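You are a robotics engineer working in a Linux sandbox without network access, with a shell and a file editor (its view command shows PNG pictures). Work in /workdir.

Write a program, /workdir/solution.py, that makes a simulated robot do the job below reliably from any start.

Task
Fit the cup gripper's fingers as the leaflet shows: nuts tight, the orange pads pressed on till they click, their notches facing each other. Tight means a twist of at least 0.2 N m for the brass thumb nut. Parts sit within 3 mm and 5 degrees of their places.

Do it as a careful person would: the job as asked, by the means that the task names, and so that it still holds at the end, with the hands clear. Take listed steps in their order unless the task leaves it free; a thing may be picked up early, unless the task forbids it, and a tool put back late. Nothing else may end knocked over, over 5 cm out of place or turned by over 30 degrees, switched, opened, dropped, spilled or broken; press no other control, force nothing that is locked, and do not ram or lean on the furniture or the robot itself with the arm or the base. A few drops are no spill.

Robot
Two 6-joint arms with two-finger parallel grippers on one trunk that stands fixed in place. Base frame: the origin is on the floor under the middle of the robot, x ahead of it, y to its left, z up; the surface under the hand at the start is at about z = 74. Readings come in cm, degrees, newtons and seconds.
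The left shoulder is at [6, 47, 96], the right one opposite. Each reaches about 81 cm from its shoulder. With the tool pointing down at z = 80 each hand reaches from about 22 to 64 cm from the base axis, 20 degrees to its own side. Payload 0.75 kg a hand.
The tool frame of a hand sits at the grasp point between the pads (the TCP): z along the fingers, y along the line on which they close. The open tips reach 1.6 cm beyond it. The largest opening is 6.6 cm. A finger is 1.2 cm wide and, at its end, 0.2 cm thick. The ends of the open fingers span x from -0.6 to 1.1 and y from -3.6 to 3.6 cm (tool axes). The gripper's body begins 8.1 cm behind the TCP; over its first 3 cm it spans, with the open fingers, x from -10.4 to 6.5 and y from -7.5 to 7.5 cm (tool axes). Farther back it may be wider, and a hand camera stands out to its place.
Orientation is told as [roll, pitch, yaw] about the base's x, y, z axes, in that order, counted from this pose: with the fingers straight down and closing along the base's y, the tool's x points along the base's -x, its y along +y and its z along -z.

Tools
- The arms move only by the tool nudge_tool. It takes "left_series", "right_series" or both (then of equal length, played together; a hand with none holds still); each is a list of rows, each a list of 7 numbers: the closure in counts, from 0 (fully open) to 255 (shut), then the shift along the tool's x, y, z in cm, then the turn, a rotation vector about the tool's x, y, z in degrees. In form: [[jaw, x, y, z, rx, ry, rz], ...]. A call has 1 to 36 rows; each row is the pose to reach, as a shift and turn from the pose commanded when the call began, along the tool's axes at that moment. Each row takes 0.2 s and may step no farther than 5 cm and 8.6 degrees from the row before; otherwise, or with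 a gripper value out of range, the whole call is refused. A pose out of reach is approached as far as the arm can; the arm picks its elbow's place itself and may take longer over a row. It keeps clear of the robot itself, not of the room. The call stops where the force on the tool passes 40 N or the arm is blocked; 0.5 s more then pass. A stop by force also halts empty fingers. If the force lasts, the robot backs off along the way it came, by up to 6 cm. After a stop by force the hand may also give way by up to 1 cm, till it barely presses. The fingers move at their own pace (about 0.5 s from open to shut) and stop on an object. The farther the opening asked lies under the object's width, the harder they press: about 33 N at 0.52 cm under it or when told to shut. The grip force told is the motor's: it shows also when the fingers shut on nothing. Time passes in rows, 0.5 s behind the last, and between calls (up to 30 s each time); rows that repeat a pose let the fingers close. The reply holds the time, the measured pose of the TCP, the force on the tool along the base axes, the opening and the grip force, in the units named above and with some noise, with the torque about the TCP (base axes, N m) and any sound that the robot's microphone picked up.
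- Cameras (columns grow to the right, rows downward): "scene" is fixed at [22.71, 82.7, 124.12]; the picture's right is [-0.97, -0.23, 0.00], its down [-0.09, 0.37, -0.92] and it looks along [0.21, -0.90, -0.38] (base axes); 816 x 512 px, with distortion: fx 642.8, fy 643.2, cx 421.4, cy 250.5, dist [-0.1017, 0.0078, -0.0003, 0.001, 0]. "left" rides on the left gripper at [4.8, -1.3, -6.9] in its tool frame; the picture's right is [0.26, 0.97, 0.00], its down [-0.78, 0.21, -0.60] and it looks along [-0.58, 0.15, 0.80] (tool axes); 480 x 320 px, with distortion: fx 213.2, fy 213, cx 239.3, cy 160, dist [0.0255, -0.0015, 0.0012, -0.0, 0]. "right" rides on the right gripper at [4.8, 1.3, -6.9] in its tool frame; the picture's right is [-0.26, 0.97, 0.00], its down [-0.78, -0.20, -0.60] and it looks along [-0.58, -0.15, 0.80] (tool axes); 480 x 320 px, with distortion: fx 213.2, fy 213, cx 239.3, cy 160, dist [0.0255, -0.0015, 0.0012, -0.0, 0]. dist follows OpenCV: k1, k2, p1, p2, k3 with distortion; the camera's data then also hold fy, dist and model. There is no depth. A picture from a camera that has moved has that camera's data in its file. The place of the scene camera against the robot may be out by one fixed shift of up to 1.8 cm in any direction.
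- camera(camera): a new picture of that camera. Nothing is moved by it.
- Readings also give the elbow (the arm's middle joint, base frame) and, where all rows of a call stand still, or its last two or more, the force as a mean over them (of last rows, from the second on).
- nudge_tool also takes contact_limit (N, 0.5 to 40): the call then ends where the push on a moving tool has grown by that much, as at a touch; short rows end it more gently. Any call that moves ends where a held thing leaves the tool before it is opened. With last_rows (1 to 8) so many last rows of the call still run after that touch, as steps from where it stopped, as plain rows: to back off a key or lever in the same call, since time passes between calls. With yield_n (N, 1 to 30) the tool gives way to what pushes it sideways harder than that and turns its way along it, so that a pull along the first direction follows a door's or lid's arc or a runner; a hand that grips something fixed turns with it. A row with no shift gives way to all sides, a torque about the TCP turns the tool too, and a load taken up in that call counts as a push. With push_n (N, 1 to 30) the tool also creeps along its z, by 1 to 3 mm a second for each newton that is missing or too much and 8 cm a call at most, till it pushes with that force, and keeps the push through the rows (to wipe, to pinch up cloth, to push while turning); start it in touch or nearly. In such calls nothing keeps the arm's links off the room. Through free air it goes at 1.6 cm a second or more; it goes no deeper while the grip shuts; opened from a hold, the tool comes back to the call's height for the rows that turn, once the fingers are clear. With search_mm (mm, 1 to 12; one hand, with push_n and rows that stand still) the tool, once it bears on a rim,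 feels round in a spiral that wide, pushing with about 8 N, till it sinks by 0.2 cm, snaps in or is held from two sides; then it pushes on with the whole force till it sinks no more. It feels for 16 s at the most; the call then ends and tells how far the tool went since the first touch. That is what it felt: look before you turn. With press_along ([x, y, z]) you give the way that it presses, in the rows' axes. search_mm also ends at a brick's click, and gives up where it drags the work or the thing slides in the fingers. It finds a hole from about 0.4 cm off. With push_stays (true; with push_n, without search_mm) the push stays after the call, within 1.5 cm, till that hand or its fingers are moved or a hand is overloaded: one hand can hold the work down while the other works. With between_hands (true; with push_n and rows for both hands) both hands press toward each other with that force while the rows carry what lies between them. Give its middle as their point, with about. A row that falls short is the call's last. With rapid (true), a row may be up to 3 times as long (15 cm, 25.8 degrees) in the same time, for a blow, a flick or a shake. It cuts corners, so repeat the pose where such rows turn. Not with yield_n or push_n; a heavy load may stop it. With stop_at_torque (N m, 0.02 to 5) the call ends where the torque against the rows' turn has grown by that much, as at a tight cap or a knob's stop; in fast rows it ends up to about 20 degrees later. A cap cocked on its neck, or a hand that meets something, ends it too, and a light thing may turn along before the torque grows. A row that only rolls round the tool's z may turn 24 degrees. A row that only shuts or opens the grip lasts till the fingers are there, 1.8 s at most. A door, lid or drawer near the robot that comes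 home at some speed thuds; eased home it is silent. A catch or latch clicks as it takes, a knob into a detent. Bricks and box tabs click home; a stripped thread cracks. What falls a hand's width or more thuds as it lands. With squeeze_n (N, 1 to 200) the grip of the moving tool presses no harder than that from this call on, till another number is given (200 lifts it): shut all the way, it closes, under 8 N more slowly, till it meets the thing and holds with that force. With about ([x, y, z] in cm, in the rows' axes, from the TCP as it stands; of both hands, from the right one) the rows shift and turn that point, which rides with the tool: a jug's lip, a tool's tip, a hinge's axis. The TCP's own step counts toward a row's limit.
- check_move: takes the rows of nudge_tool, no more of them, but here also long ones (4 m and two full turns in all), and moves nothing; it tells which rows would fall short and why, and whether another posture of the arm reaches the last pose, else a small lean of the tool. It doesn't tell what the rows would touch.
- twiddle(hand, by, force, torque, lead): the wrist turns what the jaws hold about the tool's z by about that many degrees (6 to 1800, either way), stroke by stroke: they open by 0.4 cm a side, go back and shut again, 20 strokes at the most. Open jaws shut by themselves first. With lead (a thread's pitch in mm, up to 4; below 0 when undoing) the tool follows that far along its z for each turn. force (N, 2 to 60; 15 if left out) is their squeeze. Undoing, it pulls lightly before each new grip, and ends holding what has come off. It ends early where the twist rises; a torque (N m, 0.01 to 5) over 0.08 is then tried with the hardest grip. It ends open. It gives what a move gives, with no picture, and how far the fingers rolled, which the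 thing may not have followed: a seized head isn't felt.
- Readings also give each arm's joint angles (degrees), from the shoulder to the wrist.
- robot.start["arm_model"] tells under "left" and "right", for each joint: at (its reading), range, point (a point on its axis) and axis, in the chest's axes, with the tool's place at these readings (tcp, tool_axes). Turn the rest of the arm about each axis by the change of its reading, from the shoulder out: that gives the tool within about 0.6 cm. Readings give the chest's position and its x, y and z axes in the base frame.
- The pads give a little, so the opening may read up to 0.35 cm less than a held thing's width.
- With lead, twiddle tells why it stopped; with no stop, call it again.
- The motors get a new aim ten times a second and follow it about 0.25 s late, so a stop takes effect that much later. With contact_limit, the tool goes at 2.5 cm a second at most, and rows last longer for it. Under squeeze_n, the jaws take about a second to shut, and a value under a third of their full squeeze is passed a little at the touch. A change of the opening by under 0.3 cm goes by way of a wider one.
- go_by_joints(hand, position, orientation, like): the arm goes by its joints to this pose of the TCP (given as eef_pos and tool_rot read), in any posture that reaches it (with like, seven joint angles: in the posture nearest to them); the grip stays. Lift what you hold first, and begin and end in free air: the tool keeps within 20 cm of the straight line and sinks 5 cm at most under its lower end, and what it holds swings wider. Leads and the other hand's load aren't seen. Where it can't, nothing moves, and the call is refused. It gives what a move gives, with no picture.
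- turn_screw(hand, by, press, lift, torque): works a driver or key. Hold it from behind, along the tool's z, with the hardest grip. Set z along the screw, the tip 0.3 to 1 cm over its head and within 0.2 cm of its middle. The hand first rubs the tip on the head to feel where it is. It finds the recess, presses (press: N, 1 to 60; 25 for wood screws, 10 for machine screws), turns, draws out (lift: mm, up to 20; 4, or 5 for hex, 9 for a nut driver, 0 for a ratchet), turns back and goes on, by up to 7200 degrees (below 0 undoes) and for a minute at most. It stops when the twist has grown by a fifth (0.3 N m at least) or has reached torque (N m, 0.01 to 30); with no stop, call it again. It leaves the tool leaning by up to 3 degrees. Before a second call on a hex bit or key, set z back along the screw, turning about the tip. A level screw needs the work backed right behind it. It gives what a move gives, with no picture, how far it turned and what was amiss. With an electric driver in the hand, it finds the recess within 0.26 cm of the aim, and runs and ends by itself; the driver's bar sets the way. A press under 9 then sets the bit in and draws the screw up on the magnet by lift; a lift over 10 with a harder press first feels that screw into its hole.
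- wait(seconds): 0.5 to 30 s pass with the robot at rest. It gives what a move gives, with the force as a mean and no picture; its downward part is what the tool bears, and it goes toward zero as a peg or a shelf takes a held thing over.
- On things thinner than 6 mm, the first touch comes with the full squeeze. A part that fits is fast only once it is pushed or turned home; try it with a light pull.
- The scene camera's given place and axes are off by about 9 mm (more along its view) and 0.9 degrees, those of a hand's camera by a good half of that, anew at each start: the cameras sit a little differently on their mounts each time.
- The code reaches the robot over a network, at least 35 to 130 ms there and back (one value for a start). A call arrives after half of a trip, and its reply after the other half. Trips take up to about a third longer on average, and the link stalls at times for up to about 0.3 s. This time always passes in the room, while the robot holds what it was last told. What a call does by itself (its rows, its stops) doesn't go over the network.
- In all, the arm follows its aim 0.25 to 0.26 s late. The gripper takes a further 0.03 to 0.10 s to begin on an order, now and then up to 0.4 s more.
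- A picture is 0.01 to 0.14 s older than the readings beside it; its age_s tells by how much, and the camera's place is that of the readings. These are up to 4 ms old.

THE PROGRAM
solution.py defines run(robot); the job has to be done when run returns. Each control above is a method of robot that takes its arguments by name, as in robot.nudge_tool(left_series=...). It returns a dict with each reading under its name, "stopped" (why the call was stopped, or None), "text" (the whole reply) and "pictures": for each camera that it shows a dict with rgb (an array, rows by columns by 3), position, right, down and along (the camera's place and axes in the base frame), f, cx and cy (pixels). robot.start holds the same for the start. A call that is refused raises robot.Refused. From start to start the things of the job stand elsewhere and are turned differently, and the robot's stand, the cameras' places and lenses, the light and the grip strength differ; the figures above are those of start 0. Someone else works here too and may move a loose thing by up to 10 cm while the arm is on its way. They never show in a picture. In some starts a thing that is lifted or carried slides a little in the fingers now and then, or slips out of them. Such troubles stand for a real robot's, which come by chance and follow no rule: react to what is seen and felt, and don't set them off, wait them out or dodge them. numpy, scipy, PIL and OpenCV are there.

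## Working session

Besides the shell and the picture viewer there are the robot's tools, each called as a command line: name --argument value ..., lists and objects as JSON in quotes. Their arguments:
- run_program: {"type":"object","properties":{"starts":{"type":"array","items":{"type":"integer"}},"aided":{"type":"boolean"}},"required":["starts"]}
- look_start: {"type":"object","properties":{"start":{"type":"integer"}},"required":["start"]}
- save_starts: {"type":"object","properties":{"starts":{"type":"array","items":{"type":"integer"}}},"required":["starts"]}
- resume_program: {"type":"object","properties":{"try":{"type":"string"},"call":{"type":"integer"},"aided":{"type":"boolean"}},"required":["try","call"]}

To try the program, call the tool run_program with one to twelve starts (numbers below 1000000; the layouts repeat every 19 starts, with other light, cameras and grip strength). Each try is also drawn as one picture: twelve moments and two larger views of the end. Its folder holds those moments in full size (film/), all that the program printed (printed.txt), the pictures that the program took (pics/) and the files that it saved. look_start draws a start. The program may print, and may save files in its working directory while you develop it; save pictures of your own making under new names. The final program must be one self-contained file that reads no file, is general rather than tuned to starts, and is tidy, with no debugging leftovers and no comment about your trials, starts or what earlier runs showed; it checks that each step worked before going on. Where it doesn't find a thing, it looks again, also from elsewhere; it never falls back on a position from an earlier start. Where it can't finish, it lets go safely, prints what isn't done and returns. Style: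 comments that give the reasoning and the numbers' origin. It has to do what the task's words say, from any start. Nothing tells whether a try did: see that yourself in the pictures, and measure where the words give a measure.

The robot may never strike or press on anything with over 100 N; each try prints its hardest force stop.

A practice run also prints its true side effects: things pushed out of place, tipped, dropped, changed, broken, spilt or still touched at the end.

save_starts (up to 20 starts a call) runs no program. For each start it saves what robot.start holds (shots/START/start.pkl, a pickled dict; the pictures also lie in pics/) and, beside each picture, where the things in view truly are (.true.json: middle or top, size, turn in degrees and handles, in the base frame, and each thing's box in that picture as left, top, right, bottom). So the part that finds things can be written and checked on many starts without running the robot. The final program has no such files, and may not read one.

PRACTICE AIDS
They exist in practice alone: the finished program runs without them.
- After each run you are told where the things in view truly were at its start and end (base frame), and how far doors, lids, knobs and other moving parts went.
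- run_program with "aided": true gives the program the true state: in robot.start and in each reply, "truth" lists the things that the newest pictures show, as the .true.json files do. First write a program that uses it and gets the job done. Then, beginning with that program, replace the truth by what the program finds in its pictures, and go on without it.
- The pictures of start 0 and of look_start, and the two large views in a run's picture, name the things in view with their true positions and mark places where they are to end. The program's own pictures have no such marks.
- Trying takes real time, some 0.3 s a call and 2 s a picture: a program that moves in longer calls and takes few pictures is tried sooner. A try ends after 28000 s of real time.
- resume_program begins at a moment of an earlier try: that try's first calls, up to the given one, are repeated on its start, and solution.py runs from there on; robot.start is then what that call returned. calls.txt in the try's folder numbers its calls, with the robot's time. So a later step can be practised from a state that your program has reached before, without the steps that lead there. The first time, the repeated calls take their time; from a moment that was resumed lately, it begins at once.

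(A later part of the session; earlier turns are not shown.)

```bash
cd /workdir; cat src/c_vision.py
```

```text
# ------------------------------------------------------------------------------------- pictures

class Picture:
    """One picture, with the camera's pose as read and, once it is fitted, as it truly was."""

    SLANTS = 8  # edge directions that are told apart

    def __init__(self, camera, data):
        self.camera = camera
        self.rgb = cv2.GaussianBlur(np.array(data["rgb"], np.float32), (0, 0), 0.6)
        self.develop()
        self.size = np.array(self.image.shape[1::-1])
        self.focal = np.array([data["f"], data.get("fy", data["f"])])
        self.centre = np.array([data["cx"], data["cy"]])
        self.distortion = np.array(data.get("dist", np.zeros(5)), float)
        self.read = shift(*data["position"])
        axes = np.array([data["right"], data["down"], data["along"]]).T
        self.read[:3, :3] = Rotation.from_matrix(axes).as_matrix()
        self.pose = self.read
        self.joints = None  # of the arm that carries the camera
        self.robot_parts = []  # (shape, pose in the camera's frame) of what the robot hides

    def develop(self):
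        """Brightness, warmth and yellowness. Steel mirrors the mat and differs from it mostly in the
        ratio of red to green, which shadows and highlights don't change; so that is raised."""
        red, green, blue = cv2.split(self.rgb + 1)
        self.warm, self.yellow = np.log(red / green), np.log(green / blue)
        self.mat = np.median(self.warm[(self.warm < -0.12) & (self.yellow > 0.03)][::7].tolist() + [-0.2])
        warmth = 260 * (red - np.float32(np.exp(self.mat)) * green) / np.maximum(np.maximum(red, green), 70)
        self.image = cv2.merge([0.58 * (red + green + blue), warmth, 0.7 * (red - blue)])
        self.edges = self.edge_maps()

    def project(self, points):
        """Pixels of points given in the camera's frame (OpenCV's lens model)."""
        depth = np.maximum(points[..., 2], 1e-3)
        x, y = (points[..., 0] / depth).clip(-2, 2), (points[..., 1] / depth).clip(-2, 2)
        (k1, k2, p1, p2), r2 = self.distortion[:4], x * x + y * y
        radial = 1 + r2 * (k1 + k2 * r2)
        return np.stack([x * radial + 2 * p1 * x * y + p2 * (r2 + 2 * x * x),
                         y * radial + 2 * p2 * x * y + p1 * (r2 + 2 * y * y)], -1) * self.focal + self.centre

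    def contains(self, pixels):
        return ((pixels > 3) & (pixels < self.size - 4)).all(-1)

    def index(self, pixels):
        whole = (pixels + 0.5).astype(int).clip(0, self.size - 1)
        return whole[..., 1], whole[..., 0]

    def slant(self, across):
        return np.round(np.arctan2(across[..., 1], across[..., 0]) / np.pi * self.SLANTS).astype(int) % self.SLANTS

    def normals(self, points, directions):
        along = unit(self.project(points + 0.01 * directions) - self.project(points))
        return along[..., ::-1] * (1, -1)

    def edge_maps(self):
        """For each direction, how clearly (0 to 1) an edge runs that way; 6 grey levels a pixel give a half."""
        gx, gy = (cv2.Sobel(self.image, -1, dx, 1 - dx, scale=1 / 8) for dx in (1, 0))
        xx, xy, yy = (cv2.transform(a * b, np.ones((1, 3))) for a, b in ((gx, gx), (gx, gy), (gy, gy)))
        angles = np.arange(self.SLANTS) * np.pi / self.SLANTS
        across = np.sqrt(np.abs([xx * c * c + 2 * xy * c * s + yy * s * s for c, s in
                                 zip(np.cos(angles), np.sin(angles))]), dtype=np.float32)
        clear = np.maximum(across - 1.2 * np.roll(across, self.SLANTS // 2, 0) - 1.5, 0)
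        return clear / (clear + 6)

    def widened_edges(self):
        """The edge maps as bytes, widened by 0, 1 and 2 pixels to each side."""
        return np.array([[cv2.dilate(np.uint8(255 * m), np.ones((size, size))) for m in self.edges] for size in (1, 3, 5)])

    def tint(self, kind):
        """Where the picture has the kind's colour. Log ratios red/green and green/blue are -0.2, 0.13
        on the mat, 0.0, 0.06 on steel, 0.2, 1.25 on brass and 0.6, 1.0 on the pads."""
        warm, yellow = self.warm, self.yellow
        if kind == "pad":
            return (warm > 0.42) & (yellow > 0.45)
        if kind == "nut":
            return (warm > 0.0) & (warm < 0.42) & (yellow > 0.55)
        return (warm > self.mat + 0.045) & (warm < 0.2) & (yellow < 0.35)

    def depths(self, blockers):
        """For each pixel, how far the view is free of the (shape, pose in the camera's frame) pairs."""
        grid = np.mgrid[:self.size[1]:4, :self.size[0]:4][::-1].reshape(2, -1).T + 1.5
        lens = np.array([[self.focal[0], 0, self.centre[0]], [0, self.focal[1], self.centre[1]], [0, 0, 1]])
        rays = np.c_[cv2.undistortPoints(grid[:, None].copy(), lens, self.distortion)[:, 0], np.ones(len(grid))]
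        depth = np.full(len(grid), 200.0)
        for shape, pose in blockers:
            back = invert(pose)
            depth = np.minimum(depth, shape.entry(back[:3, 3], rotate(back, rays), 0.1))
        return np.float32(depth).reshape(-(-self.size[1] // 4), -1).repeat(4, 0).repeat(4, 1)

    def nearest_edges(self, pixels, normals, reach, shiny):
        """The way along each normal to the likeliest edge (NaN for none), and that edge's contrast."""
        steps = np.arange(-reach - 1, reach + 1.01, 0.5)
        line = pixels[:, None] + steps[:, None] * normals[:, None]
        profile = sum(cv2.remap(self.image, np.float32(line + k * normals[:, None, ::-1] * (1, -1)), None,
                                cv2.INTER_LINEAR, borderMode=cv2.BORDER_REPLICATE) for k in (-1, 0, 1)) / 3
        profile[..., 0] *= 0.35 if shiny else 1  # highlights make false edges
        slope = length(profile[:, 2:] - profile[:, :-2]) / np.sqrt(3)
        before, here, after, steps = slope[:, :-2], slope[:, 1:-1], slope[:, 2:], steps[2:-2]
        peak = (here >= before) & (here > after) & (here > 3.0)  # the grain gives up to 3 grey levels
        best = np.arange(len(here)), (peak * np.sqrt(here) * np.exp(-0.5 * (steps / (0.6 * reach)) ** 2)).argmax(1)
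        fine = 0.25 * (before - after)[best] / np.minimum((before - 2 * here + after)[best], -1e-6)
        return np.where(peak[best], steps[best[1]] + fine, np.nan), here[best]


class Fit:
    """A shape fitted to the edges of one picture, starting from an expected pose and its spread."""

    def __init__(self, picture, shape, expected, spread, blockers, seed=0):
        self.picture, self.shape, self.expected, self.blockers = picture, shape, expected, blockers
        self.spread, self.offset, self.shiny = spread, np.zeros(6), shape is SHAPES["dowel"]
        self.count = self.match = self.blur = 0
        self.least = 0.33 if self.shiny else 0.52
        self.sample()
        if self.count >= 8:
            self.blur = np.sqrt(np.einsum("ij,jk,ik->i", self.slopes, spread, self.slopes).mean())
            if self.blur > 1.5:
                self.rough_search(np.random.default_rng(seed))
            for reach in (3.5, 2.5, 2.0):
                if self.sample() >= 8:
                    self.refine(reach)

    @property
    def pose(self):
        return self.expected @ twist(self.offset)

    @property
    def good(self):
        """Right fits match 0.65 to 0.95 of the edges, and less on a dowel, whose sides mirror the mat.
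        The wider the search, the more edges match by chance."""
        return self.match > self.least + 0.015 * min(self.blur, 8) and self.surprise < 5

    def sample(self):
        """Picks edge points 3 pixels apart that nothing hides, and how the pose moves them."""
        picture, pose = self.picture, self.pose
        points, directions, ids = self.shape.outline(invert(pose)[:3, 3], 3 / picture.focal[0])
        seen = place(pose, points)
        keep = np.flatnonzero(picture.contains(picture.project(seen)))
        for shape, where in self.blockers:
            back = invert(where)
            keep = keep[~shape.hides(back[:3, 3], place(back, seen[keep]), grow=0.08, short=0.3)]
        self.points, self.ids, self.count, self.match = points[keep], ids[keep], len(keep), 0
        self.shares = np.bincount(self.ids)[self.ids] ** -0.6  # long edges alone fit in many places
        self.pixels = picture.project(seen[keep])
        self.normals = picture.normals(seen[keep], rotate(pose, directions[keep]))
        moved = picture.project(place(pose @ twist(1e-4 * np.eye(6)), self.points))
        self.slopes = ((moved - self.pixels) * self.normals).sum(-1).T / 1e-4
        return self.count

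    def rough_search(self, random):
        """Draws poses from the spread and closes in on those whose edges lie on the picture's."""
        picture, shares = self.picture, np.cumsum(self.shares)
        every = np.unique(np.searchsorted(shares, np.linspace(0, shares[-1], 150)))
        points, slants = self.points[every], picture.slant(self.normals[every])
        low = (self.pixels.min(0) - 4 * self.blur - 12).astype(int).clip(0)
        high = (self.pixels.max(0) + 4 * self.blur + 12).astype(int).clip(None, picture.size)
        maps = picture.edges[:, low[1]:high[1], low[0]:high[0]]
        maps = [m - cv2.blur(m, (21, 21)) for m in maps]  # clutter counts for nothing
        spread = 2 * self.spread
        for width in np.geomspace(np.clip(self.blur / 3, 1.2, 4), 1, 4 if self.blur < 5 else 8):
            soft = np.array([cv2.GaussianBlur(m, (0, 0), width) for m in maps])
            tries = random.multivariate_normal(self.offset, spread, 500 if self.blur < 5 else 2000, check_valid="ignore")
            pixels = picture.project(place(self.expected @ twist(tries), points))
            column, row = np.moveaxis((pixels - low + 0.5).astype(int).clip(0, high - low - 1), -1, 0)
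            best = tries[np.argsort(-soft[slants, row, column].sum(1))[:30]]
            self.offset, spread = best[:4].mean(0), 1.3 * np.cov(best.T)

    def refine(self, reach):
        """One robust least-squares step. Shading shifts a whole edge by some 0.35 pixels, so an edge
        counts as two measurements at most; edges that crowd each other are easily mistaken."""
        gaps, contrast = self.picture.nearest_edges(self.pixels, self.normals, reach, self.shiny)
        found, gaps = np.isfinite(gaps), np.nan_to_num(gaps)
        weights = found * contrast / (contrast + 8) / np.maximum(np.bincount(self.ids)[self.ids] / 2, 2) / 0.35 ** 2
        pairs = cKDTree(self.pixels).query_pairs(3.5, output_type="ndarray")
        a, b = pairs.T
        crowded = (self.ids[a] != self.ids[b]) & (abs((self.normals[a] * self.normals[b]).sum(1)) > 0.9)
        weights[pairs[crowded].ravel()] *= 0.2
        wanted = gaps + self.slopes @ self.offset
        for _ in range(6):
            robust = weights / (1 + ((wanted - self.slopes @ self.offset) / (reach / 4)) ** 2)
            self.information = self.slopes.T @ (self.slopes * robust[:, None])
            self.offset = self.spread @ np.linalg.solve(np.eye(6) + self.information @ self.spread,
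                                                        self.slopes.T @ (robust * wanted))
        left = wanted - self.slopes @ self.offset
        self.pull = self.slopes.T @ (robust * left)
        self.surprise = np.sqrt(abs(self.offset @ self.pull))  # in standard deviations of the spread
        self.hits = found & (abs(left) < 1.0)
        self.match = np.average(self.hits, weights=self.shares)


# -------------------------------------------------------------------------------------- the map

class Thing:
    def __init__(self, kind):
        self.kind, self.shape = kind, SHAPES[kind]
        self.holder = None  # the hand that carries it; its pose is then kept in the tool frame
        self.side = None  # the side of the body on which it has been fitted
        self.sight = None  # True or False where the last picture showed it, or showed it missing


class Map:
    """Poses of things, cameras and arms in one Kalman filter. Each entry has six error terms.

    A hand camera truly is at base * links(readings + offsets) * sway * mount. Base, offsets and
    mount are fixed for a start. Sway is the little that they leave, and fades as the arm moves.
    """

    SWAY = np.r_[[0.05] * 3, [0.12 * DEG] * 3]

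    def __init__(self, start):
        self.frames, self.slots, self.spread, self.things = {}, {}, np.zeros((0, 0)), []
        self.shoulders, self.mounts, self.offsets, self.last_tool = {}, {}, {}, {}
        self.target = None  # the thing that is being fetched or carried
        # The spreads are the task's figures for cameras and readings, taken a little wide.
        self.enter("scene", Picture("scene", start["pictures"]["scene"]).read, [1.2, 1.2, 1.5] + [1.0 * DEG] * 3)
        for hand in ("left", "right"):
            self.shoulders[hand] = shift(*np.add(start["chest position"], start["arm_model"][hand]["point"][1]))
            self.mounts[hand] = invert(tool_reading(start, hand)) @ Picture(hand, start["pictures"][hand]).read
            self.offsets[hand], self.last_tool[hand] = np.zeros(6), np.eye(4)
            self.enter((hand, "base"), self.shoulders[hand], [0.5] * 3 + [0.3 * DEG] * 3)
            self.enter((hand, "offsets"), None, np.array([1.0, 0.8, 0.8, 3.5, 3.0, 3.5]) * DEG)
            self.enter((hand, "sway"), np.eye(4), self.SWAY)
            self.enter((hand, "mount"), self.mounts[hand], [0.35, 0.35, 0.6] + [0.35 * DEG] * 3)
        self.priors = {key: self.spread[slot, slot].copy() for key, slot in self.slots.items()}

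    def enter(self, key, pose, deviations):
        """Sets an entry, unrelated to all others."""
        if key not in self.slots:
            self.slots[key] = slice(len(self.spread), len(self.spread) + 6)
            self.spread = np.pad(self.spread, (0, 6))
        slot = self.slots[key]
        self.frames[key] = pose
        self.spread[slot] = self.spread[:, slot] = 0
        self.spread[slot, slot] = np.diag(np.square(deviations))

    def loosen(self, thing, slide, rise, tilt, turn):
        """Admits that a thing may have moved: sideways, up, and about level and upright axes."""
        pose = self.pose(thing)
        axes = adjoint(invert(pose) @ shift(*self.middle(thing)))
        if thing.kind in ROUND:
            axes[5] = 0
        slot = self.slots[thing]
        self.spread[slot, slot] += axes @ np.diag(np.square([slide, slide, rise, tilt, tilt, turn])) @ axes.T

    def loosen_held(self, thing, slide, swing):
        """Admits that a thing may have slid between the fingertips, or swung about the pinch."""
        axes = adjoint(invert(self.frames[thing]) @ shift(TIP_X, 0, PAD_Z))
        if thing.kind in ROUND:
            axes[5] = 0
        slot = self.slots[thing]
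        self.spread[slot, slot] += axes @ np.diag(np.square([slide, slide / 3, slide, swing / 3, swing, swing / 3])) @ axes.T

    def put(self, thing, pose, *looseness):
        if thing not in self.things:
            self.things.append(thing)
        thing.holder = None
        self.enter(thing, pose, np.zeros(6))
        self.loosen(thing, *looseness)

    def put_in_hand(self, thing, hand, pose, *looseness):
        thing.holder = hand
        self.enter(thing, pose, np.zeros(6))
        self.loosen_held(thing, *looseness)

    def tool(self, hand, joints):
        return self.frames[hand, "base"] @ links(joints + self.offsets[hand])[-1] @ self.frames[hand, "sway"]

    def joints(self, hand, tools):
        """The joint readings at which the tool truly has these poses."""
        from_base = invert(self.frames[hand, "base"]) @ tools @ invert(self.frames[hand, "sway"])
        return joints_for(from_base) - self.offsets[hand]

    def pose(self, thing):
        return self.last_tool[thing.holder] @ self.frames[thing] if thing.holder else self.frames[thing]

    def middle(self, thing):
        return place(self.pose(thing), [thing.shape.middle])[0]

    def camera(self, picture):
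        hand = picture.camera
        return self.frames[hand] if hand == "scene" else self.tool(hand, picture.joints) @ self.frames[hand, "mount"]

    def moved(self, hand, joints):
        """Takes note of an arm's move: its sway is another one after some 15 cm or 40 degrees."""
        way = untwist(invert(self.last_tool[hand]) @ self.tool(hand, joints))
        keep, slot = np.exp(-length(way[:3]) / 15 - length(way[3:]) / (40 * DEG)), self.slots[hand, "sway"]
        self.frames[hand, "sway"] = twist(keep * untwist(self.frames[hand, "sway"]))
        self.spread[slot] *= keep
        self.spread[:, slot] *= keep
        self.spread[slot, slot] += np.diag((1 - keep ** 2) * self.SWAY ** 2)
        self.last_tool[hand] = self.tool(hand, joints)

    def effect(self, key, pose):
        """The twist that the error terms give an entry which stands at this pose."""
        out = np.zeros((6, len(self.spread)))
        out[:, self.slots[key]] = adjoint(pose)
        return out

    def tool_effect(self, hand, joints):
        base = self.frames[hand, "base"]
        out = self.effect((hand, "base"), base) + self.effect((hand, "sway"), self.tool(hand, joints))
        out[:, self.slots[hand, "offsets"]] = adjoint(base) @ joint_twists(joints + self.offsets[hand])
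        return out

    def in_view(self, picture, thing):
        """A thing's pose in a camera's frame (for None, the tool's), and how the error terms move it."""
        hand = picture.camera
        if thing is None or thing.holder == hand:
            mount = self.frames[hand, "mount"]
            pose = np.eye(4) if thing is None else self.frames[thing]
            effect = (0 if thing is None else self.effect(thing, pose)) - self.effect((hand, "mount"), mount)
            return invert(mount) @ pose, adjoint(invert(pose)) @ effect
        camera, pose = self.camera(picture), self.frames[thing]
        effect = self.effect(thing, pose) - self.effect(hand if hand == "scene" else (hand, "mount"), camera)
        if hand != "scene":
            effect -= self.tool_effect(hand, picture.joints)
        return invert(camera) @ pose, adjoint(invert(pose)) @ effect

    def fit(self, picture, thing):
        expected, effect = self.in_view(picture, thing)
        spread = effect @ self.spread @ effect.T
        if thing is None:
            return Fit(picture, OPEN_JAWS, expected, spread, [])
        others = [other for other in self.things if other is not thing and other.holder in (None, picture.camera)]
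        back = invert(self.camera(picture))
        blockers = picture.robot_parts + [(other.shape, back @ self.pose(other)) for other in others]
        fit = Fit(picture, thing.shape, expected, spread, blockers)
        for seed in range(1, 1 + min(int(fit.blur / 3), 4)):  # a wide search may end in the wrong place
            fit = max(fit, Fit(picture, thing.shape, expected, spread, blockers, seed), key=lambda fit: fit.match)
        return fit

    def absorb(self, fit, thing):
        """The filter's update, made twice over since the first errors are large."""
        total = np.zeros(len(self.spread))
        for _ in range(2):
            pose, effect = self.in_view(fit.picture, thing)
            gain = self.spread @ effect.T @ np.linalg.inv(np.eye(6) + fit.information @ effect @ self.spread @ effect.T)
            step = gain @ (fit.pull - fit.information @ (untwist(invert(fit.pose) @ pose) - effect @ total)) - total
            total += step
            for key, slot in self.slots.items():
                if self.frames[key] is None:
                    self.offsets[key[0]] = self.offsets[key[0]] + step[slot]
                else:
                    self.frames[key] = self.frames[key] @ twist(step[slot])
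        self.spread -= gain @ fit.information @ effect @ self.spread
        self.spread = (self.spread + self.spread.T) / 2
        if fit.picture.joints is not None:
            self.last_tool[fit.picture.camera] = self.tool(fit.picture.camera, fit.picture.joints)

    def study(self, camera, data, opening=None):
        """Fits all that is known to a new picture, large things first, and returns the picture."""
        picture = Picture(camera, data)
        if camera != "scene":
            picture.joints = joints_for(invert(self.shoulders[camera]) @ picture.read @ invert(self.mounts[camera]))
            self.moved(camera, picture.joints)
            if opening > FULL_OPENING - 0.1:  # the open fingers show where the camera sits on the hand
                fit = self.fit(picture, None)
                if fit.match > 0.6 and fit.surprise < 6:
                    self.absorb(fit, None)
            picture.robot_parts = [(jaws(opening), invert(self.frames[camera, "mount"]))]
        for thing in sorted(self.things, key=lambda thing: list(SHAPES).index(thing.kind)):
            self.check(picture, thing)
        picture.pose = self.camera(picture)
        return picture

    def distrust(self, camera):
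        """Gives back half of the first doubt about a camera and its arm, after a fit that misled."""
        for key, prior in self.priors.items():
            if camera in (key, key[0]):
                self.spread[self.slots[key], self.slots[key]] += prior / 4

    def second_thoughts(self, fit, thing):
        """A thing mostly stays as it was, which tells more than one picture can. So a slide, in the
        fingers or on the table, is only admitted where it fits clearly better, and a swing only
        where nothing else fits: along the line of sight a swing is easily imagined."""
        for slide, swing, enough in ((0.5, 0.5 * DEG, 0.3), (0.6, 15 * DEG, 0.1)):
            if fit.count < 8 or fit.match > fit.least + enough:
                break
            before = self.spread.copy()
            if thing.holder:
                self.loosen_held(thing, slide, swing)
            else:
                self.loosen(thing, slide, 0, 0, swing)
            wider = self.fit(fit.picture, thing)
            if wider.good and wider.match > fit.match + 0.2:
                fit = wider
            else:
                self.spread = before
        return fit

    def check(self, picture, thing):
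        """Takes a thing's fit if it is good; a poor one in plain view means that the thing is gone."""
        thing.sight = None
        if thing.holder not in (None, picture.camera):
            return
        fit = self.fit(picture, thing)
        if thing.kind == "body" and fit.count > 100 and not fit.good:  # it is bolted down: the fault is ours
            self.distrust(picture.camera)
            fit = self.fit(picture, thing)
        if thing is self.target:
            fit = self.second_thoughts(fit, thing)
        if fit.count < 8 or fit.blur > fit.count / 3 and not thing.holder:
            return  # too little shows to be told from its surroundings
        if fit.good:
            self.absorb(fit, thing)
            thing.sight = True
            if thing.kind == "leaflet":  # its print is full of false edges, so it must not sway the calibration
                self.loosen(thing, 0.7, 0.1, 0.2 * DEG, 1 * DEG)
        elif fit.count > 20 and fit.match < 0.75 * fit.least:
            thing.sight = False
```

```bash
cd /workdir; cat src/d_search.py src/e_arm.py
```

```text
# ------------------------------------------------------------------------- searching in pictures

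@functools.lru_cache(None)
def aspect(kind, bearing, elevation):
    """48 edge points and directions of a kind as seen from one side, given in steps of 15 degrees."""
    shape = SHAPES[kind]
    way = (spin(Z, bearing * 15 * DEG) @ spin(Y, -elevation * 15 * DEG))[:3, 0]
    points, directions, _ = shape.outline(shape.middle + way * (25 + 2 * shape.radius), shape.radius / 1500)
    chosen = np.linspace(0, len(points) - 1, 48).astype(int)
    return np.stack([points[chosen], directions[chosen]])


class Search:
    """Scores poses of one kind by colour and edges in several pictures at once. What is printed on
    the leaflet, or lines up by chance, fails in the views from other sides."""

    def __init__(self, kind, pictures, known):
        self.kind, self.known, self.views = kind, known, []
        for picture in pictures:
            back = invert(picture.pose)
            depth = picture.depths(picture.robot_parts + [(shape, back @ pose) for shape, pose in known])
            if kind != "body":  # broad dark patches are the robot
                dark = np.uint8(picture.rgb.max(2) < 60)
                depth[cv2.morphologyEx(dark, cv2.MORPH_OPEN, np.ones((15, 15))) > 0] = 0
            for shape, pose in known:  # their edges are spoken for
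                pixels = picture.project(place(back @ pose, shape.outline(invert(back @ pose)[:3, 3], 0.004)[0]))
                for step in itertools.product((-1, 0, 1), repeat=2):
                    depth[picture.index(pixels + step)] = 0
            self.views.append((picture, back, depth, picture.tint(kind)))

    @staticmethod
    def sights(picture, depth, points):
        """Pixel indices of points, and their weights: none if hidden, less if small in the picture."""
        pixels = picture.project(points)
        at = picture.index(pixels)
        seen = picture.contains(pixels) & (points[..., 2] > 1) & (points[..., 2] < depth[at])
        return at, seen * np.minimum(picture.focal[0] / 7 / np.maximum(points[..., 2], 1), 1)

    def colour(self, poses, cores):
        total, weight = 0, 0.15 * len(cores)
        for picture, back, depth, tint in self.views:
            at, seen = self.sights(picture, depth, place(back @ poses, cores))
            total, weight = total + (tint[at] * seen).sum(1), weight + seen.sum(1)
        return total / weight

    def edges(self, poses, slack):
        """The clearness of the edges, each of which may lie slack pixels off. It is the geometric
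        mean over six stretches of the outline, so that one strong edge of something else won't do."""
        total, weight = 0, 0.5  # half a view's worth of doubt
        for picture, back, depth, _ in self.views:
            seen_as = back @ poses
            eye = unit(invert(seen_as)[:, :3, 3] - SHAPES[self.kind].middle)
            sides = np.round(np.c_[np.arctan2(eye[:, 1], eye[:, 0]), np.arcsin(eye[:, 2])] / (15 * DEG)).astype(int)
            _, first, which = np.unique(sides @ (100, 1), return_index=True, return_inverse=True)
            table = np.array([aspect(self.kind, *sides[i].tolist()) for i in first])[which]
            points = place(seen_as, table[:, 0])
            at, seen = self.sights(picture, depth, points)
            clear = picture.widened_edges[slack][(picture.slant(picture.normals(points, rotate(seen_as, table[:, 1]))), *at)]
            sums, counts = ((v * seen).reshape(-1, 6, 8).sum(2) for v in (clear / 255, 1))
            merit = np.exp(np.log((sums + 0.2) / (counts + 1) + 0.02).mean(1))
            total, weight = total + merit * seen.mean(1), weight + seen.mean(1)
        return total / weight

    def best(self, spots, rest, turns):
        """The best score and pose of a kind lying one way on any of the spots, with any of the turns."""
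        cores, random = CORES[self.kind], np.random.default_rng(0)
        plain = self.kind in ROUND and rest[2, 2] > 0.9

        def poses(tries):
            return shift(*tries[:, :3].T) @ spin(Z, tries[:, 3]) @ rest

        def top(tries, measure, count, share=0.0):
            """The best tries, as far as they have a share of the highest score."""
            scores = np.concatenate([measure(poses(tries[i:i + 20000])) for i in range(0, len(tries), 20000)])
            order = np.argsort(-scores)[:count]
            return tries[order[scores[order] >= share * scores.max()] if share else order], scores.max()

        def merit(slack, strict=True):
            def measure(poses):
                edges = self.edges(poses, slack)
                if strict and self.kind == "dowel":  # a strip that looks like a dowel goes on beyond its ends
                    edges -= 0.8 * np.maximum(*[self.edges(poses @ shift(z=way), slack) for way in (-4, 4)])
                return edges * self.colour(poses, cores) * self.free(poses)
            return measure

        tries, score = top(np.c_[spots, np.zeros(len(spots))], lambda poses: self.colour(poses, cores[:1]), 4000, 0.5)
        if score < 0.3:
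            return 0.0, None
        if not plain:
            tries = np.c_[tries[:, :3].repeat(len(turns), 0), np.tile(turns, len(tries))]
        tries, _ = top(tries, lambda poses: self.colour(poses, cores), 100000 // len(self.views), 0.7)
        tries, _ = top(tries, merit(2, strict=False), 1500)
        tries, score = top(tries, merit(2), 30)
        for slack, step, count in ((1, 0.3, 10), (0, 0.15, 4), (0, 0.06, 1)):
            jitter = random.normal(0, step, (1200 // len(tries), len(tries), 4)) * (1, 1, 0, 0 if plain else 0.25)
            tries, score = top(np.vstack([tries, *(tries + jitter)]), merit(slack), count)
        return score, poses(tries)[0]

    def free(self, poses):
        """Whether the poses leave the known things their room; the cores lie about 0.6 cm deep."""
        cores = place(poses, CORES[self.kind])
        return np.all([shape.distance(place(invert(pose), cores)).min(1) > 0.45 for shape, pose in self.known], axis=0)
# -------------------------------------------------------------------------------- moving an arm

class Trouble(Exception):
    """A step did not work out; the caller looks again and tries anew."""


def resample(path, stride, turn):
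    """The joint path without its first point, cut into steps of the tool no longer than given."""
    steps = untwist(invert(links(path[:-1])[-1]) @ links(path[1:])[-1])
    counts = np.ceil(np.max([length(steps[:, :3]) / stride, length(steps[:, 3:]) / turn,
                             abs(np.diff(path, axis=0)).max(1) / (1.5 * turn)], axis=0)).clip(1)
    return np.vstack([np.linspace(a, b, int(n) + 1)[1:] for a, b, n in zip(path, path[1:], counts)])


class Arm:
    """Brings the joint readings to wanted values, to about 1 mm at the tool.

    Each joint sags under gravity and only starts when its aim leads by its friction play. Both
    are added to the aims. The robot takes rows relative to its last aim, which it does not tell;
    so that is tracked here, and corrected from where the joints come to rest.
    """

    def __init__(self, robot, hand, shoulder):
        self.robot, self.hand, self.shoulder = robot, hand, shoulder
        self.closure, self.sounds = 0, ""
        self.read(robot.start)
        self.lose_aim()

    def read(self, reply):
        mirror = 1 if self.hand == "right" else np.array([-1, 1, 1, -1, 1, -1])
        joints = np.delete(reply[self.hand + "_joint angles"], 2) * DEG * mirror
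        # The position is told far more finely than the angles, so it has the last word.
        tcp, twists = links(joints)[-1][:3, 3], joint_twists(joints)
        miss = reply[self.hand + "_eef_pos"] - self.shoulder[:3, 3] - tcp
        self.joints = joints + np.linalg.pinv(twists[:3] + np.cross(twists[3:].T, tcp).T) @ miss
        self.opening, self.stopped = reply[self.hand + "_grip_width"], reply.get("stopped")
        self.sounds += str(reply.get("heard", ""))

    @staticmethod
    def yielding(joints):
        """Each joint's sag and play, as identified for this type of arm; the play grows with the load."""
        _, shoulder, elbow, roll, bend, wrist, _ = links(joints)
        upper, fore, hand = rotate(shoulder, UPPER_ARM) / 30, elbow[:3, 2], wrist[:3, 2]
        pitch = shoulder[:3, 1]
        sag = DEG * np.array([0, np.cross(UP, 0.83 * upper + 0.72 * fore) @ pitch,
                              np.cross(UP, 0.44 * fore + 0.21 * hand) @ pitch, np.cross(UP, 0.39 * hand) @ roll[:3, 2],
                              np.cross(UP, 0.44 * hand) @ bend[:3, 1], np.cross(UP, -0.49 * wrist[:3, 0]) @ hand])
        return sag, DEG * np.array([0.22, 0.11, 0.24, 0.09, 0.09, 0.28]) + 0.46 * abs(sag)

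    def lose_aim(self):
        """After the robot has changed its aim by itself, the middle of the play is the best guess."""
        self.aim = self.joints - self.yielding(self.joints)[0]
        self.doubt = np.full(6, (0.7 * DEG) ** 2)

    def send(self, rows, **options):
        rows = [[self.closure, *np.r_[row[:3], row[3:] / DEG].round(4).tolist()] for row in rows]
        try:
            self.read(self.robot.nudge_tool(**{self.hand + "_series": rows}, **options))
        except self.robot.Refused as refusal:
            raise Trouble("a move was refused: %s" % refusal) from None
        if self.stopped:
            self.lose_aim()

    def steer(self, aims, **options):
        """Takes the aim through the given ones, in rows just inside their limits."""
        aims = resample(np.vstack([self.aim, aims]), 4.8, 8.2 * DEG * (3 if options.get("rapid") else 1))
        self.stopped = None
        while len(aims) and not self.stopped:
            rows = untwist(invert(links(self.aim)[-1]) @ links(aims[:36])[-1])
            rows = rows[np.maximum.accumulate(length(rows[:, 3:])) < 155 * DEG]  # rotation vectors wrap at 180
            self.aim, aims = aims[len(rows) - 1], aims[len(rows):]
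            self.send(rows, **options)

    def follow(self, path, stride=3.0, turn=7 * DEG, free=True, **options):
        """Moves through the joint readings of path. Unless the way is free, falling short tells
        nothing about the aim."""
        aims, at, moved = [self.aim], self.joints, np.zeros(6, bool)
        for joints in resample(np.vstack([self.joints, path]), stride, turn):
            sag, play = self.yielding(joints)
            moves = abs(joints - at) > 0.03 * DEG
            aims.append(np.where(moves, joints - sag + np.sign(joints - at) * play, aims[-1]))
            at, moved = np.where(moves, joints, at), moved | moves
        self.steer(aims[1:], **options)
        if free and not self.stopped:  # a joint rests within some 0.13 degrees of where it should
            self.doubt += (0.08 * DEG) ** 2
            gain = moved * self.doubt / (self.doubt + (0.13 * DEG) ** 2)
            self.aim, self.doubt = self.aim + gain * (self.joints - at), (1 - gain) * self.doubt

    def relax(self):
        """Stops pressing, so that the hand doesn't spring forward when it lets go."""
        self.steer(self.joints - self.yielding(self.joints)[0])

    def set_jaws(self, opening):
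        """Opens or shuts to a width. The second row lets the fingers come to rest."""
        self.closure = round(255 * (1 - min(opening / FULL_OPENING, 1)))
        self.send(np.zeros((2, 6)))
```

```bash
cd /workdir; cat src/f_cell.py
```

```text
# --------------------------------------------------------- the work cell: safe moves and looking

HANDS = ("left", "right")
STOCK = {"block": 1, "finger": 2, "pad": 2, "nut": 2, "dowel": 2}  # the easiest to find come first
TRAVEL_GAP = 3.0  # fast rows cut corners by a centimetre or so


def hanging(bearing, lean, roll=0.0):
    """A tool pointing down, its tips swung out by lean towards a bearing, then rolled.
    Unrolled, it closes level and has its camera on the side that it leans away from."""
    return spin(Z, bearing) @ spin(Y, np.pi - lean) @ spin(Z, roll)


# High up before its own shoulder, a hand is out of the other's way.
PARKED = joints_for(shift(31, 0, 19) @ hanging(0, 30 * DEG))


def table_grid(x0, x1, y0, y1, step):
    spots = np.mgrid[x0:x1:step, y0:y1:step].reshape(2, -1).T
    return np.c_[spots, np.full(len(spots), TABLE)]


class Cell:
    def __init__(self, robot):
        self.robot, self.map = robot, Map(robot.start)
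        self.arms = {hand: Arm(robot, hand, self.map.shoulders[hand]) for hand in HANDS}
        self.random = np.random.default_rng(0)
        self.lenses = {hand: Picture(hand, robot.start["pictures"][hand]) for hand in HANDS}
        self.body = Thing("body")
        self.last_seen = {}  # for a kind of which one has gone missing, where it was

    # ---- where things are

    def tool(self, hand):
        return self.map.tool(hand, self.arms[hand].joints)

    def things(self, kind):
        return [thing for thing in self.map.things if thing.kind == kind]

    def missing(self):
        return [kind for kind, count in STOCK.items() for _ in range(count - len(self.things(kind)))]

    def forget(self, thing):
        self.last_seen[thing.kind] = self.map.middle(thing)
        self.map.things.remove(thing)

    def held(self, hand):
        return next((thing for thing in self.map.things if thing.holder == hand), None)

    def standing(self, skip=()):
        return [(thing.shape, self.map.pose(thing)) for thing in self.map.things if not thing.holder and thing not in skip]

    def gaps(self, shape, poses, skip=(), floor=TABLE):
        """How clear a shape is of the floor, the robot's stand and all on the table, at each of the poses."""
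        gaps = [clearance(shape, poses, other, where) for other, where in self.standing(skip)]
        corners, own = place(poses, np.vstack(shape.corners)), np.full(len(poses), np.inf)
        near = corners[..., 0].min(1) < 23
        own[near] = STAND.distance(place(poses[near], shape.wire[::3])).min(1)
        return np.min([*gaps, corners[..., 2].min(1) - floor, own], axis=0)

    def hand_gaps(self, hand, tools):
        """How clear a travelling hand and its load are at each of the tool poses, of the other hand
        too. It keeps above the small parts, which may get moved, and above all while one is missing."""
        floor = TABLE + (FINGER_TOP - 1 if self.missing() else 2)
        shapes = [(PALM, np.eye(4)), (jaws(self.arms[hand].opening), np.eye(4))]
        if load := self.held(hand):
            shapes.append((load.shape, self.map.frames[load]))
        gaps = [self.gaps(shape, tools @ pose, floor=floor) for shape, pose in shapes]
        return np.min([*gaps, clearance(PALM, tools, PALM, self.tool(HANDS[hand == "left"]), 10.0) - 6], axis=0)

    # ---- moving

    def drive(self, hand, path, **options):
        """Follows a joint path. Returns True if a torque limit ended it; any other stop is trouble."""
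        arm = self.arms[hand]
        arm.follow(path, **options)
        self.map.moved(hand, arm.joints)
        if arm.stopped and "torque grew" not in arm.stopped:
            raise Trouble(arm.stopped)
        return bool(arm.stopped)

    def way(self, hand, goal):
        """A clear joint path to goal, or None. It is straight if it can be; else the hand rises at
        the ends, straight up or from the shoulder. Failing that, the least cramped one has to do."""
        def rises(end):
            upright = self.map.joints(hand, shift(z=np.array([5, 10])) @ self.map.tool(hand, end))
            swung = (end + np.outer([6, 12, 20, 30], [0, -DEG, 0, 0, DEG / 2, 0])).clip(JOINT_LOW, JOINT_HIGH)
            return [end, *upright[within_reach(upright)], *swung]

        start, best = self.arms[hand].joints, (1.0, None)
        paths = [np.array([start, first, second, goal]) for first in rises(start) for second in rises(goal)]
        for path in sorted(paths, key=lambda path: length(np.diff(path, axis=0)).sum()):
            path = path[np.r_[True, length(np.diff(path, axis=0)) > 0]]
            tools = self.map.tool(hand, np.vstack([start, resample(path, 2.0, 8 * DEG)]))
            gaps = self.hand_gaps(hand, tools)
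            # The ends may be closer to things; from there the gap has to open steadily.
            opens = np.min([gaps[end] - 0.3 + 0.12 * length(tools[:, :3, 3] - tools[end, :3, 3]) for end in (0, -1)], axis=0)
            lack = (np.minimum(opens, TRAVEL_GAP) - gaps).max()
            if lack <= 0:
                return path[1:]
            if lack < best[0] and gaps.min() > min(gaps[0] - 0.2, gaps[-1] - 0.2, 0.8):
                best = lack, path[1:]
        return best[1]

    def travel(self, hand, goal):
        path = self.way(hand, goal)
        if path is None:
            raise Trouble("no clear way for the %s hand" % hand)
        self.drive(hand, path)

    def go(self, hand, tool):
        self.park(HANDS[hand == "left"])
        self.travel(hand, self.map.joints(hand, tool))

    def trace(self, hand, tools, **options):
        """Moves the tool through poses, using up the margin of reach that the plans leave."""
        path, slack = self.map.joints(hand, tools), np.array([3, 2, 10, 5, 6, 6]) * DEG
        if ((path < JOINT_LOW - slack) | (path > JOINT_HIGH + slack)).any():
            raise Trouble("out of the %s hand's reach" % hand)
        return self.drive(hand, path, **options)

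    def straight(self, hand, target, stride=1.0, **options):
        start = self.tool(hand)
        way = untwist(invert(start) @ target)
        count = int(max(length(way[:3]) / stride, length(way[3:]) / (6 * DEG))) + 1
        self.trace(hand, start @ twist(np.outer(np.arange(1, count + 1) / count, way)), **options)

    def park(self, hand):
        if abs(self.arms[hand].joints - PARKED).max() > 5 * DEG:
            self.travel(hand, PARKED)

    # ---- looking

    def look(self, camera):
        reply = self.robot.camera(camera=camera)
        if camera == "scene":
            return self.map.study(camera, reply["pictures"][camera])
        self.arms[camera].sounds += str(reply.get("heard", ""))
        return self.map.study(camera, reply["pictures"][camera], self.arms[camera].opening)

    def viewpoints(self, hand, points, nearest, farthest, count=500):
        """Random clear poses from which a hand's camera looks at one of the points, past the
        fingers. Returns their joints and how well (0 to 1) each shows each point."""
        draw, lens, mount = self.random.uniform, self.lenses[hand], self.map.frames[hand, "mount"]
        bearing = draw(-np.pi, np.pi, count)
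        tools = hanging(bearing, draw(0, 35 * DEG, count), draw(-np.pi, np.pi, count))
        rays = unit(np.c_[draw(-0.3, 0.3, count), draw(-0.5, -0.15, count), np.ones(count)])
        aimed = place(mount, rays * draw(nearest, farthest, (count, 1)))
        tools[:, :3, 3] = self.random.choice(points, count) - rotate(tools, aimed[:, None])[:, 0]
        tools = tools[within_reach(self.map.joints(hand, tools))]
        tools = tools[self.hand_gaps(hand, tools) > TRAVEL_GAP] if len(tools) else tools
        depth, shows = lens.depths([(jaws(FULL_OPENING), invert(mount))]), np.zeros((len(tools), len(points)))
        for camera, row in zip(tools @ mount, shows):
            row[:] = Search.sights(lens, depth, place(invert(camera), points))[1]
            for shape, pose in self.standing():
                if shape.radius > 5:
                    back, seen = invert(pose), np.flatnonzero(row)
                    row[seen] *= ~shape.hides(place(back, camera[None, :3, 3])[0], place(back, points[seen]), short=2.5)
        return self.map.joints(hand, tools), shows

    def survey(self, hand, points, nearest, farthest, most, wanted=None):
        """Yields the pictures that show most of what is still wanted of the points, which lessens."""
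        wanted = np.ones(len(points)) if wanted is None else wanted
        joints, shows = self.viewpoints(hand, points, nearest, farthest)
        spots, arm = self.map.tool(hand, joints)[:, :3, 3], self.arms[hand]
        while most and len(joints):
            gains = shows @ wanted / (1 + 0.15 * abs(joints - arm.joints).max(1))
            best = gains.argmax()
            if gains[best] < 0.02 * len(points):
                return
            if self.way(hand, joints[best]) is not None:
                self.go(hand, self.map.tool(hand, joints[best]))
                if arm.closure:
                    arm.set_jaws(FULL_OPENING)
                yield self.look(hand)
                wanted *= 1 - 0.6 * shows[best]
                most -= 1
            shows[length(spots - spots[best]) < nearest / 4] = 0  # the next one from elsewhere

    def nearest_first(self, point):
        return sorted(HANDS, key=lambda hand: length(self.map.shoulders[hand][:3, 3] - point))

    def confirm(self, thing):
        """Whether a close look from any of several sides shows a thing where the map has it."""
        middle = self.map.middle(thing)
        views = (view for hand in self.nearest_first(middle) for view in self.survey(hand, middle[None], 15, 24, 3))
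        return any(thing.sight for _ in itertools.islice(views, 3))

    def search(self, kind, pictures, spots, upright=False, skip=()):
        """The best score and pose of one more thing of a kind. Upright is likeliest, so it wins ties."""
        for picture in pictures:
            picture.pose = self.map.camera(picture)
        search = Search(kind, pictures, self.standing(skip))
        turns = np.arange(-30, 31, 5) if kind == "leaflet" else np.arange(0, 360, 10)  # the leaflet faces the robot
        found = [search.best(spots, rest, turns * DEG) for rest in rests(kind)[:1 if upright else None]]
        return max(((score * (0.9 if i else 1), pose) for i, (score, pose) in enumerate(found)), key=lambda pair: pair[0])

    def add(self, kind, pictures, spots, upright=False):
        """Enters the best find on the map. Right ones score 0.4 or more, and dowels from 0.14 up."""
        score, pose = self.search(kind, pictures, spots, upright)
        if score < (0.09 if kind == "dowel" else 0.22):
            return None
        thing = Thing(kind)
        self.map.put(thing, pose, 0.3, 0.05, 0.5 * DEG, 4 * DEG)
        return thing

    def find_body(self):
        """Finds the body and the leaflet in the scene picture; failing that, with the hands moved aside."""
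        scene = self.map.study("scene", self.robot.start["pictures"]["scene"])
        for hand in (*HANDS, None):
            _, pose = self.search("body", [scene], table_grid(28, 72, -32, 32, 1.0), upright=True, skip=[self.body])
            if pose is not None:
                self.map.put(self.body, pose, 4.0, 0.0, 0.0, 5 * DEG)
                self.map.check(scene, self.body)
            if self.body.sight:
                break
            if hand is None:
                raise Trouble("the gripper's body is not to be seen")
            self.drive(hand, [PARKED])
            scene = self.look("scene")
        x, y, _ = self.map.middle(self.body)
        _, pose = self.search("leaflet", [scene], table_grid(x + 5, x + 30, y - 22, y + 22, 1.0), upright=True)
        self.map.put(Thing("leaflet"), pose, 2.0, 0.1, 0.3 * DEG, 3 * DEG)
        return scene

    def work_area(self, step, spread=36):
        """Spots on the table round the body, and on the body itself, that an arm can reach."""
        x, y, _ = self.map.middle(self.body)
        spots, sky = table_grid(x - 30, x + 22, y - spread, y + spread, step), np.array([x, y, 2000.0])
        for thing in self.map.things:
            back = invert(self.map.pose(thing))
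            if thing.kind == "leaflet":
                spots = spots[thing.shape.distance(place(back, spots + 0.6 * UP)) > 0.3]
            elif thing is self.body or thing.kind == "finger" and thing.side:
                way = thing.shape.entry(place(back, [sky])[0], rotate(back, spots - sky))
                spots = sky + np.minimum(way, 1)[:, None] * (spots - sky)
        return spots[np.min([length(spots - shoulder[:3, 3]) for shoulder in self.map.shoulders.values()], axis=0) < 79]

    def take_stock(self):
        """Has each hand look at the body from two sides, which calibrates it, and then over the table."""
        pictures, area = [self.find_body()], self.work_area(2.0)
        area = area[area[:, 2] < TABLE + 1]
        wanted = np.ones(len(area))
        for hand in HANDS:
            jaw_tops = place(self.map.pose(self.body), [(x, y, JAW_TOP) for x in (-2, 2) for y in (-12, -6, 0, 6, 12)])
            pictures += self.survey(hand, jaw_tops, 18, 26, 2)
            pictures += self.survey(hand, area, 24, 34, 6, wanted)
        spots = self.work_area(0.5)
        for kind in self.missing():
            self.add(kind, pictures, spots[spots[:, 2] < TABLE + 1], upright=kind != "dowel")

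    def find(self, kind):
        """Looks for a missing thing, however it lies: round where it was, then all over the table."""
        near, pictures = self.last_seen.get(kind, self.map.middle(self.body)), []
        for reach, views in ((14, 4), (100, 6))[kind not in self.last_seen:]:
            area, spots = (grid[length((grid - near)[:, :2]) < reach] for grid in (self.work_area(2, 44), self.work_area(0.5, 44)))
            wanted = np.ones(len(area))
            for hand in self.nearest_first(near) if len(area) else ():
                pictures += self.survey(hand, area, 20, 32, views, wanted)
            for _ in range(3):
                thing = len(spots) and self.add(kind, pictures, spots)
                if not thing:
                    break
                if self.confirm(thing):
                    return
                spots = spots[length((spots - self.map.middle(thing))[:, :2]) > 3]
                self.map.things.remove(thing)
```

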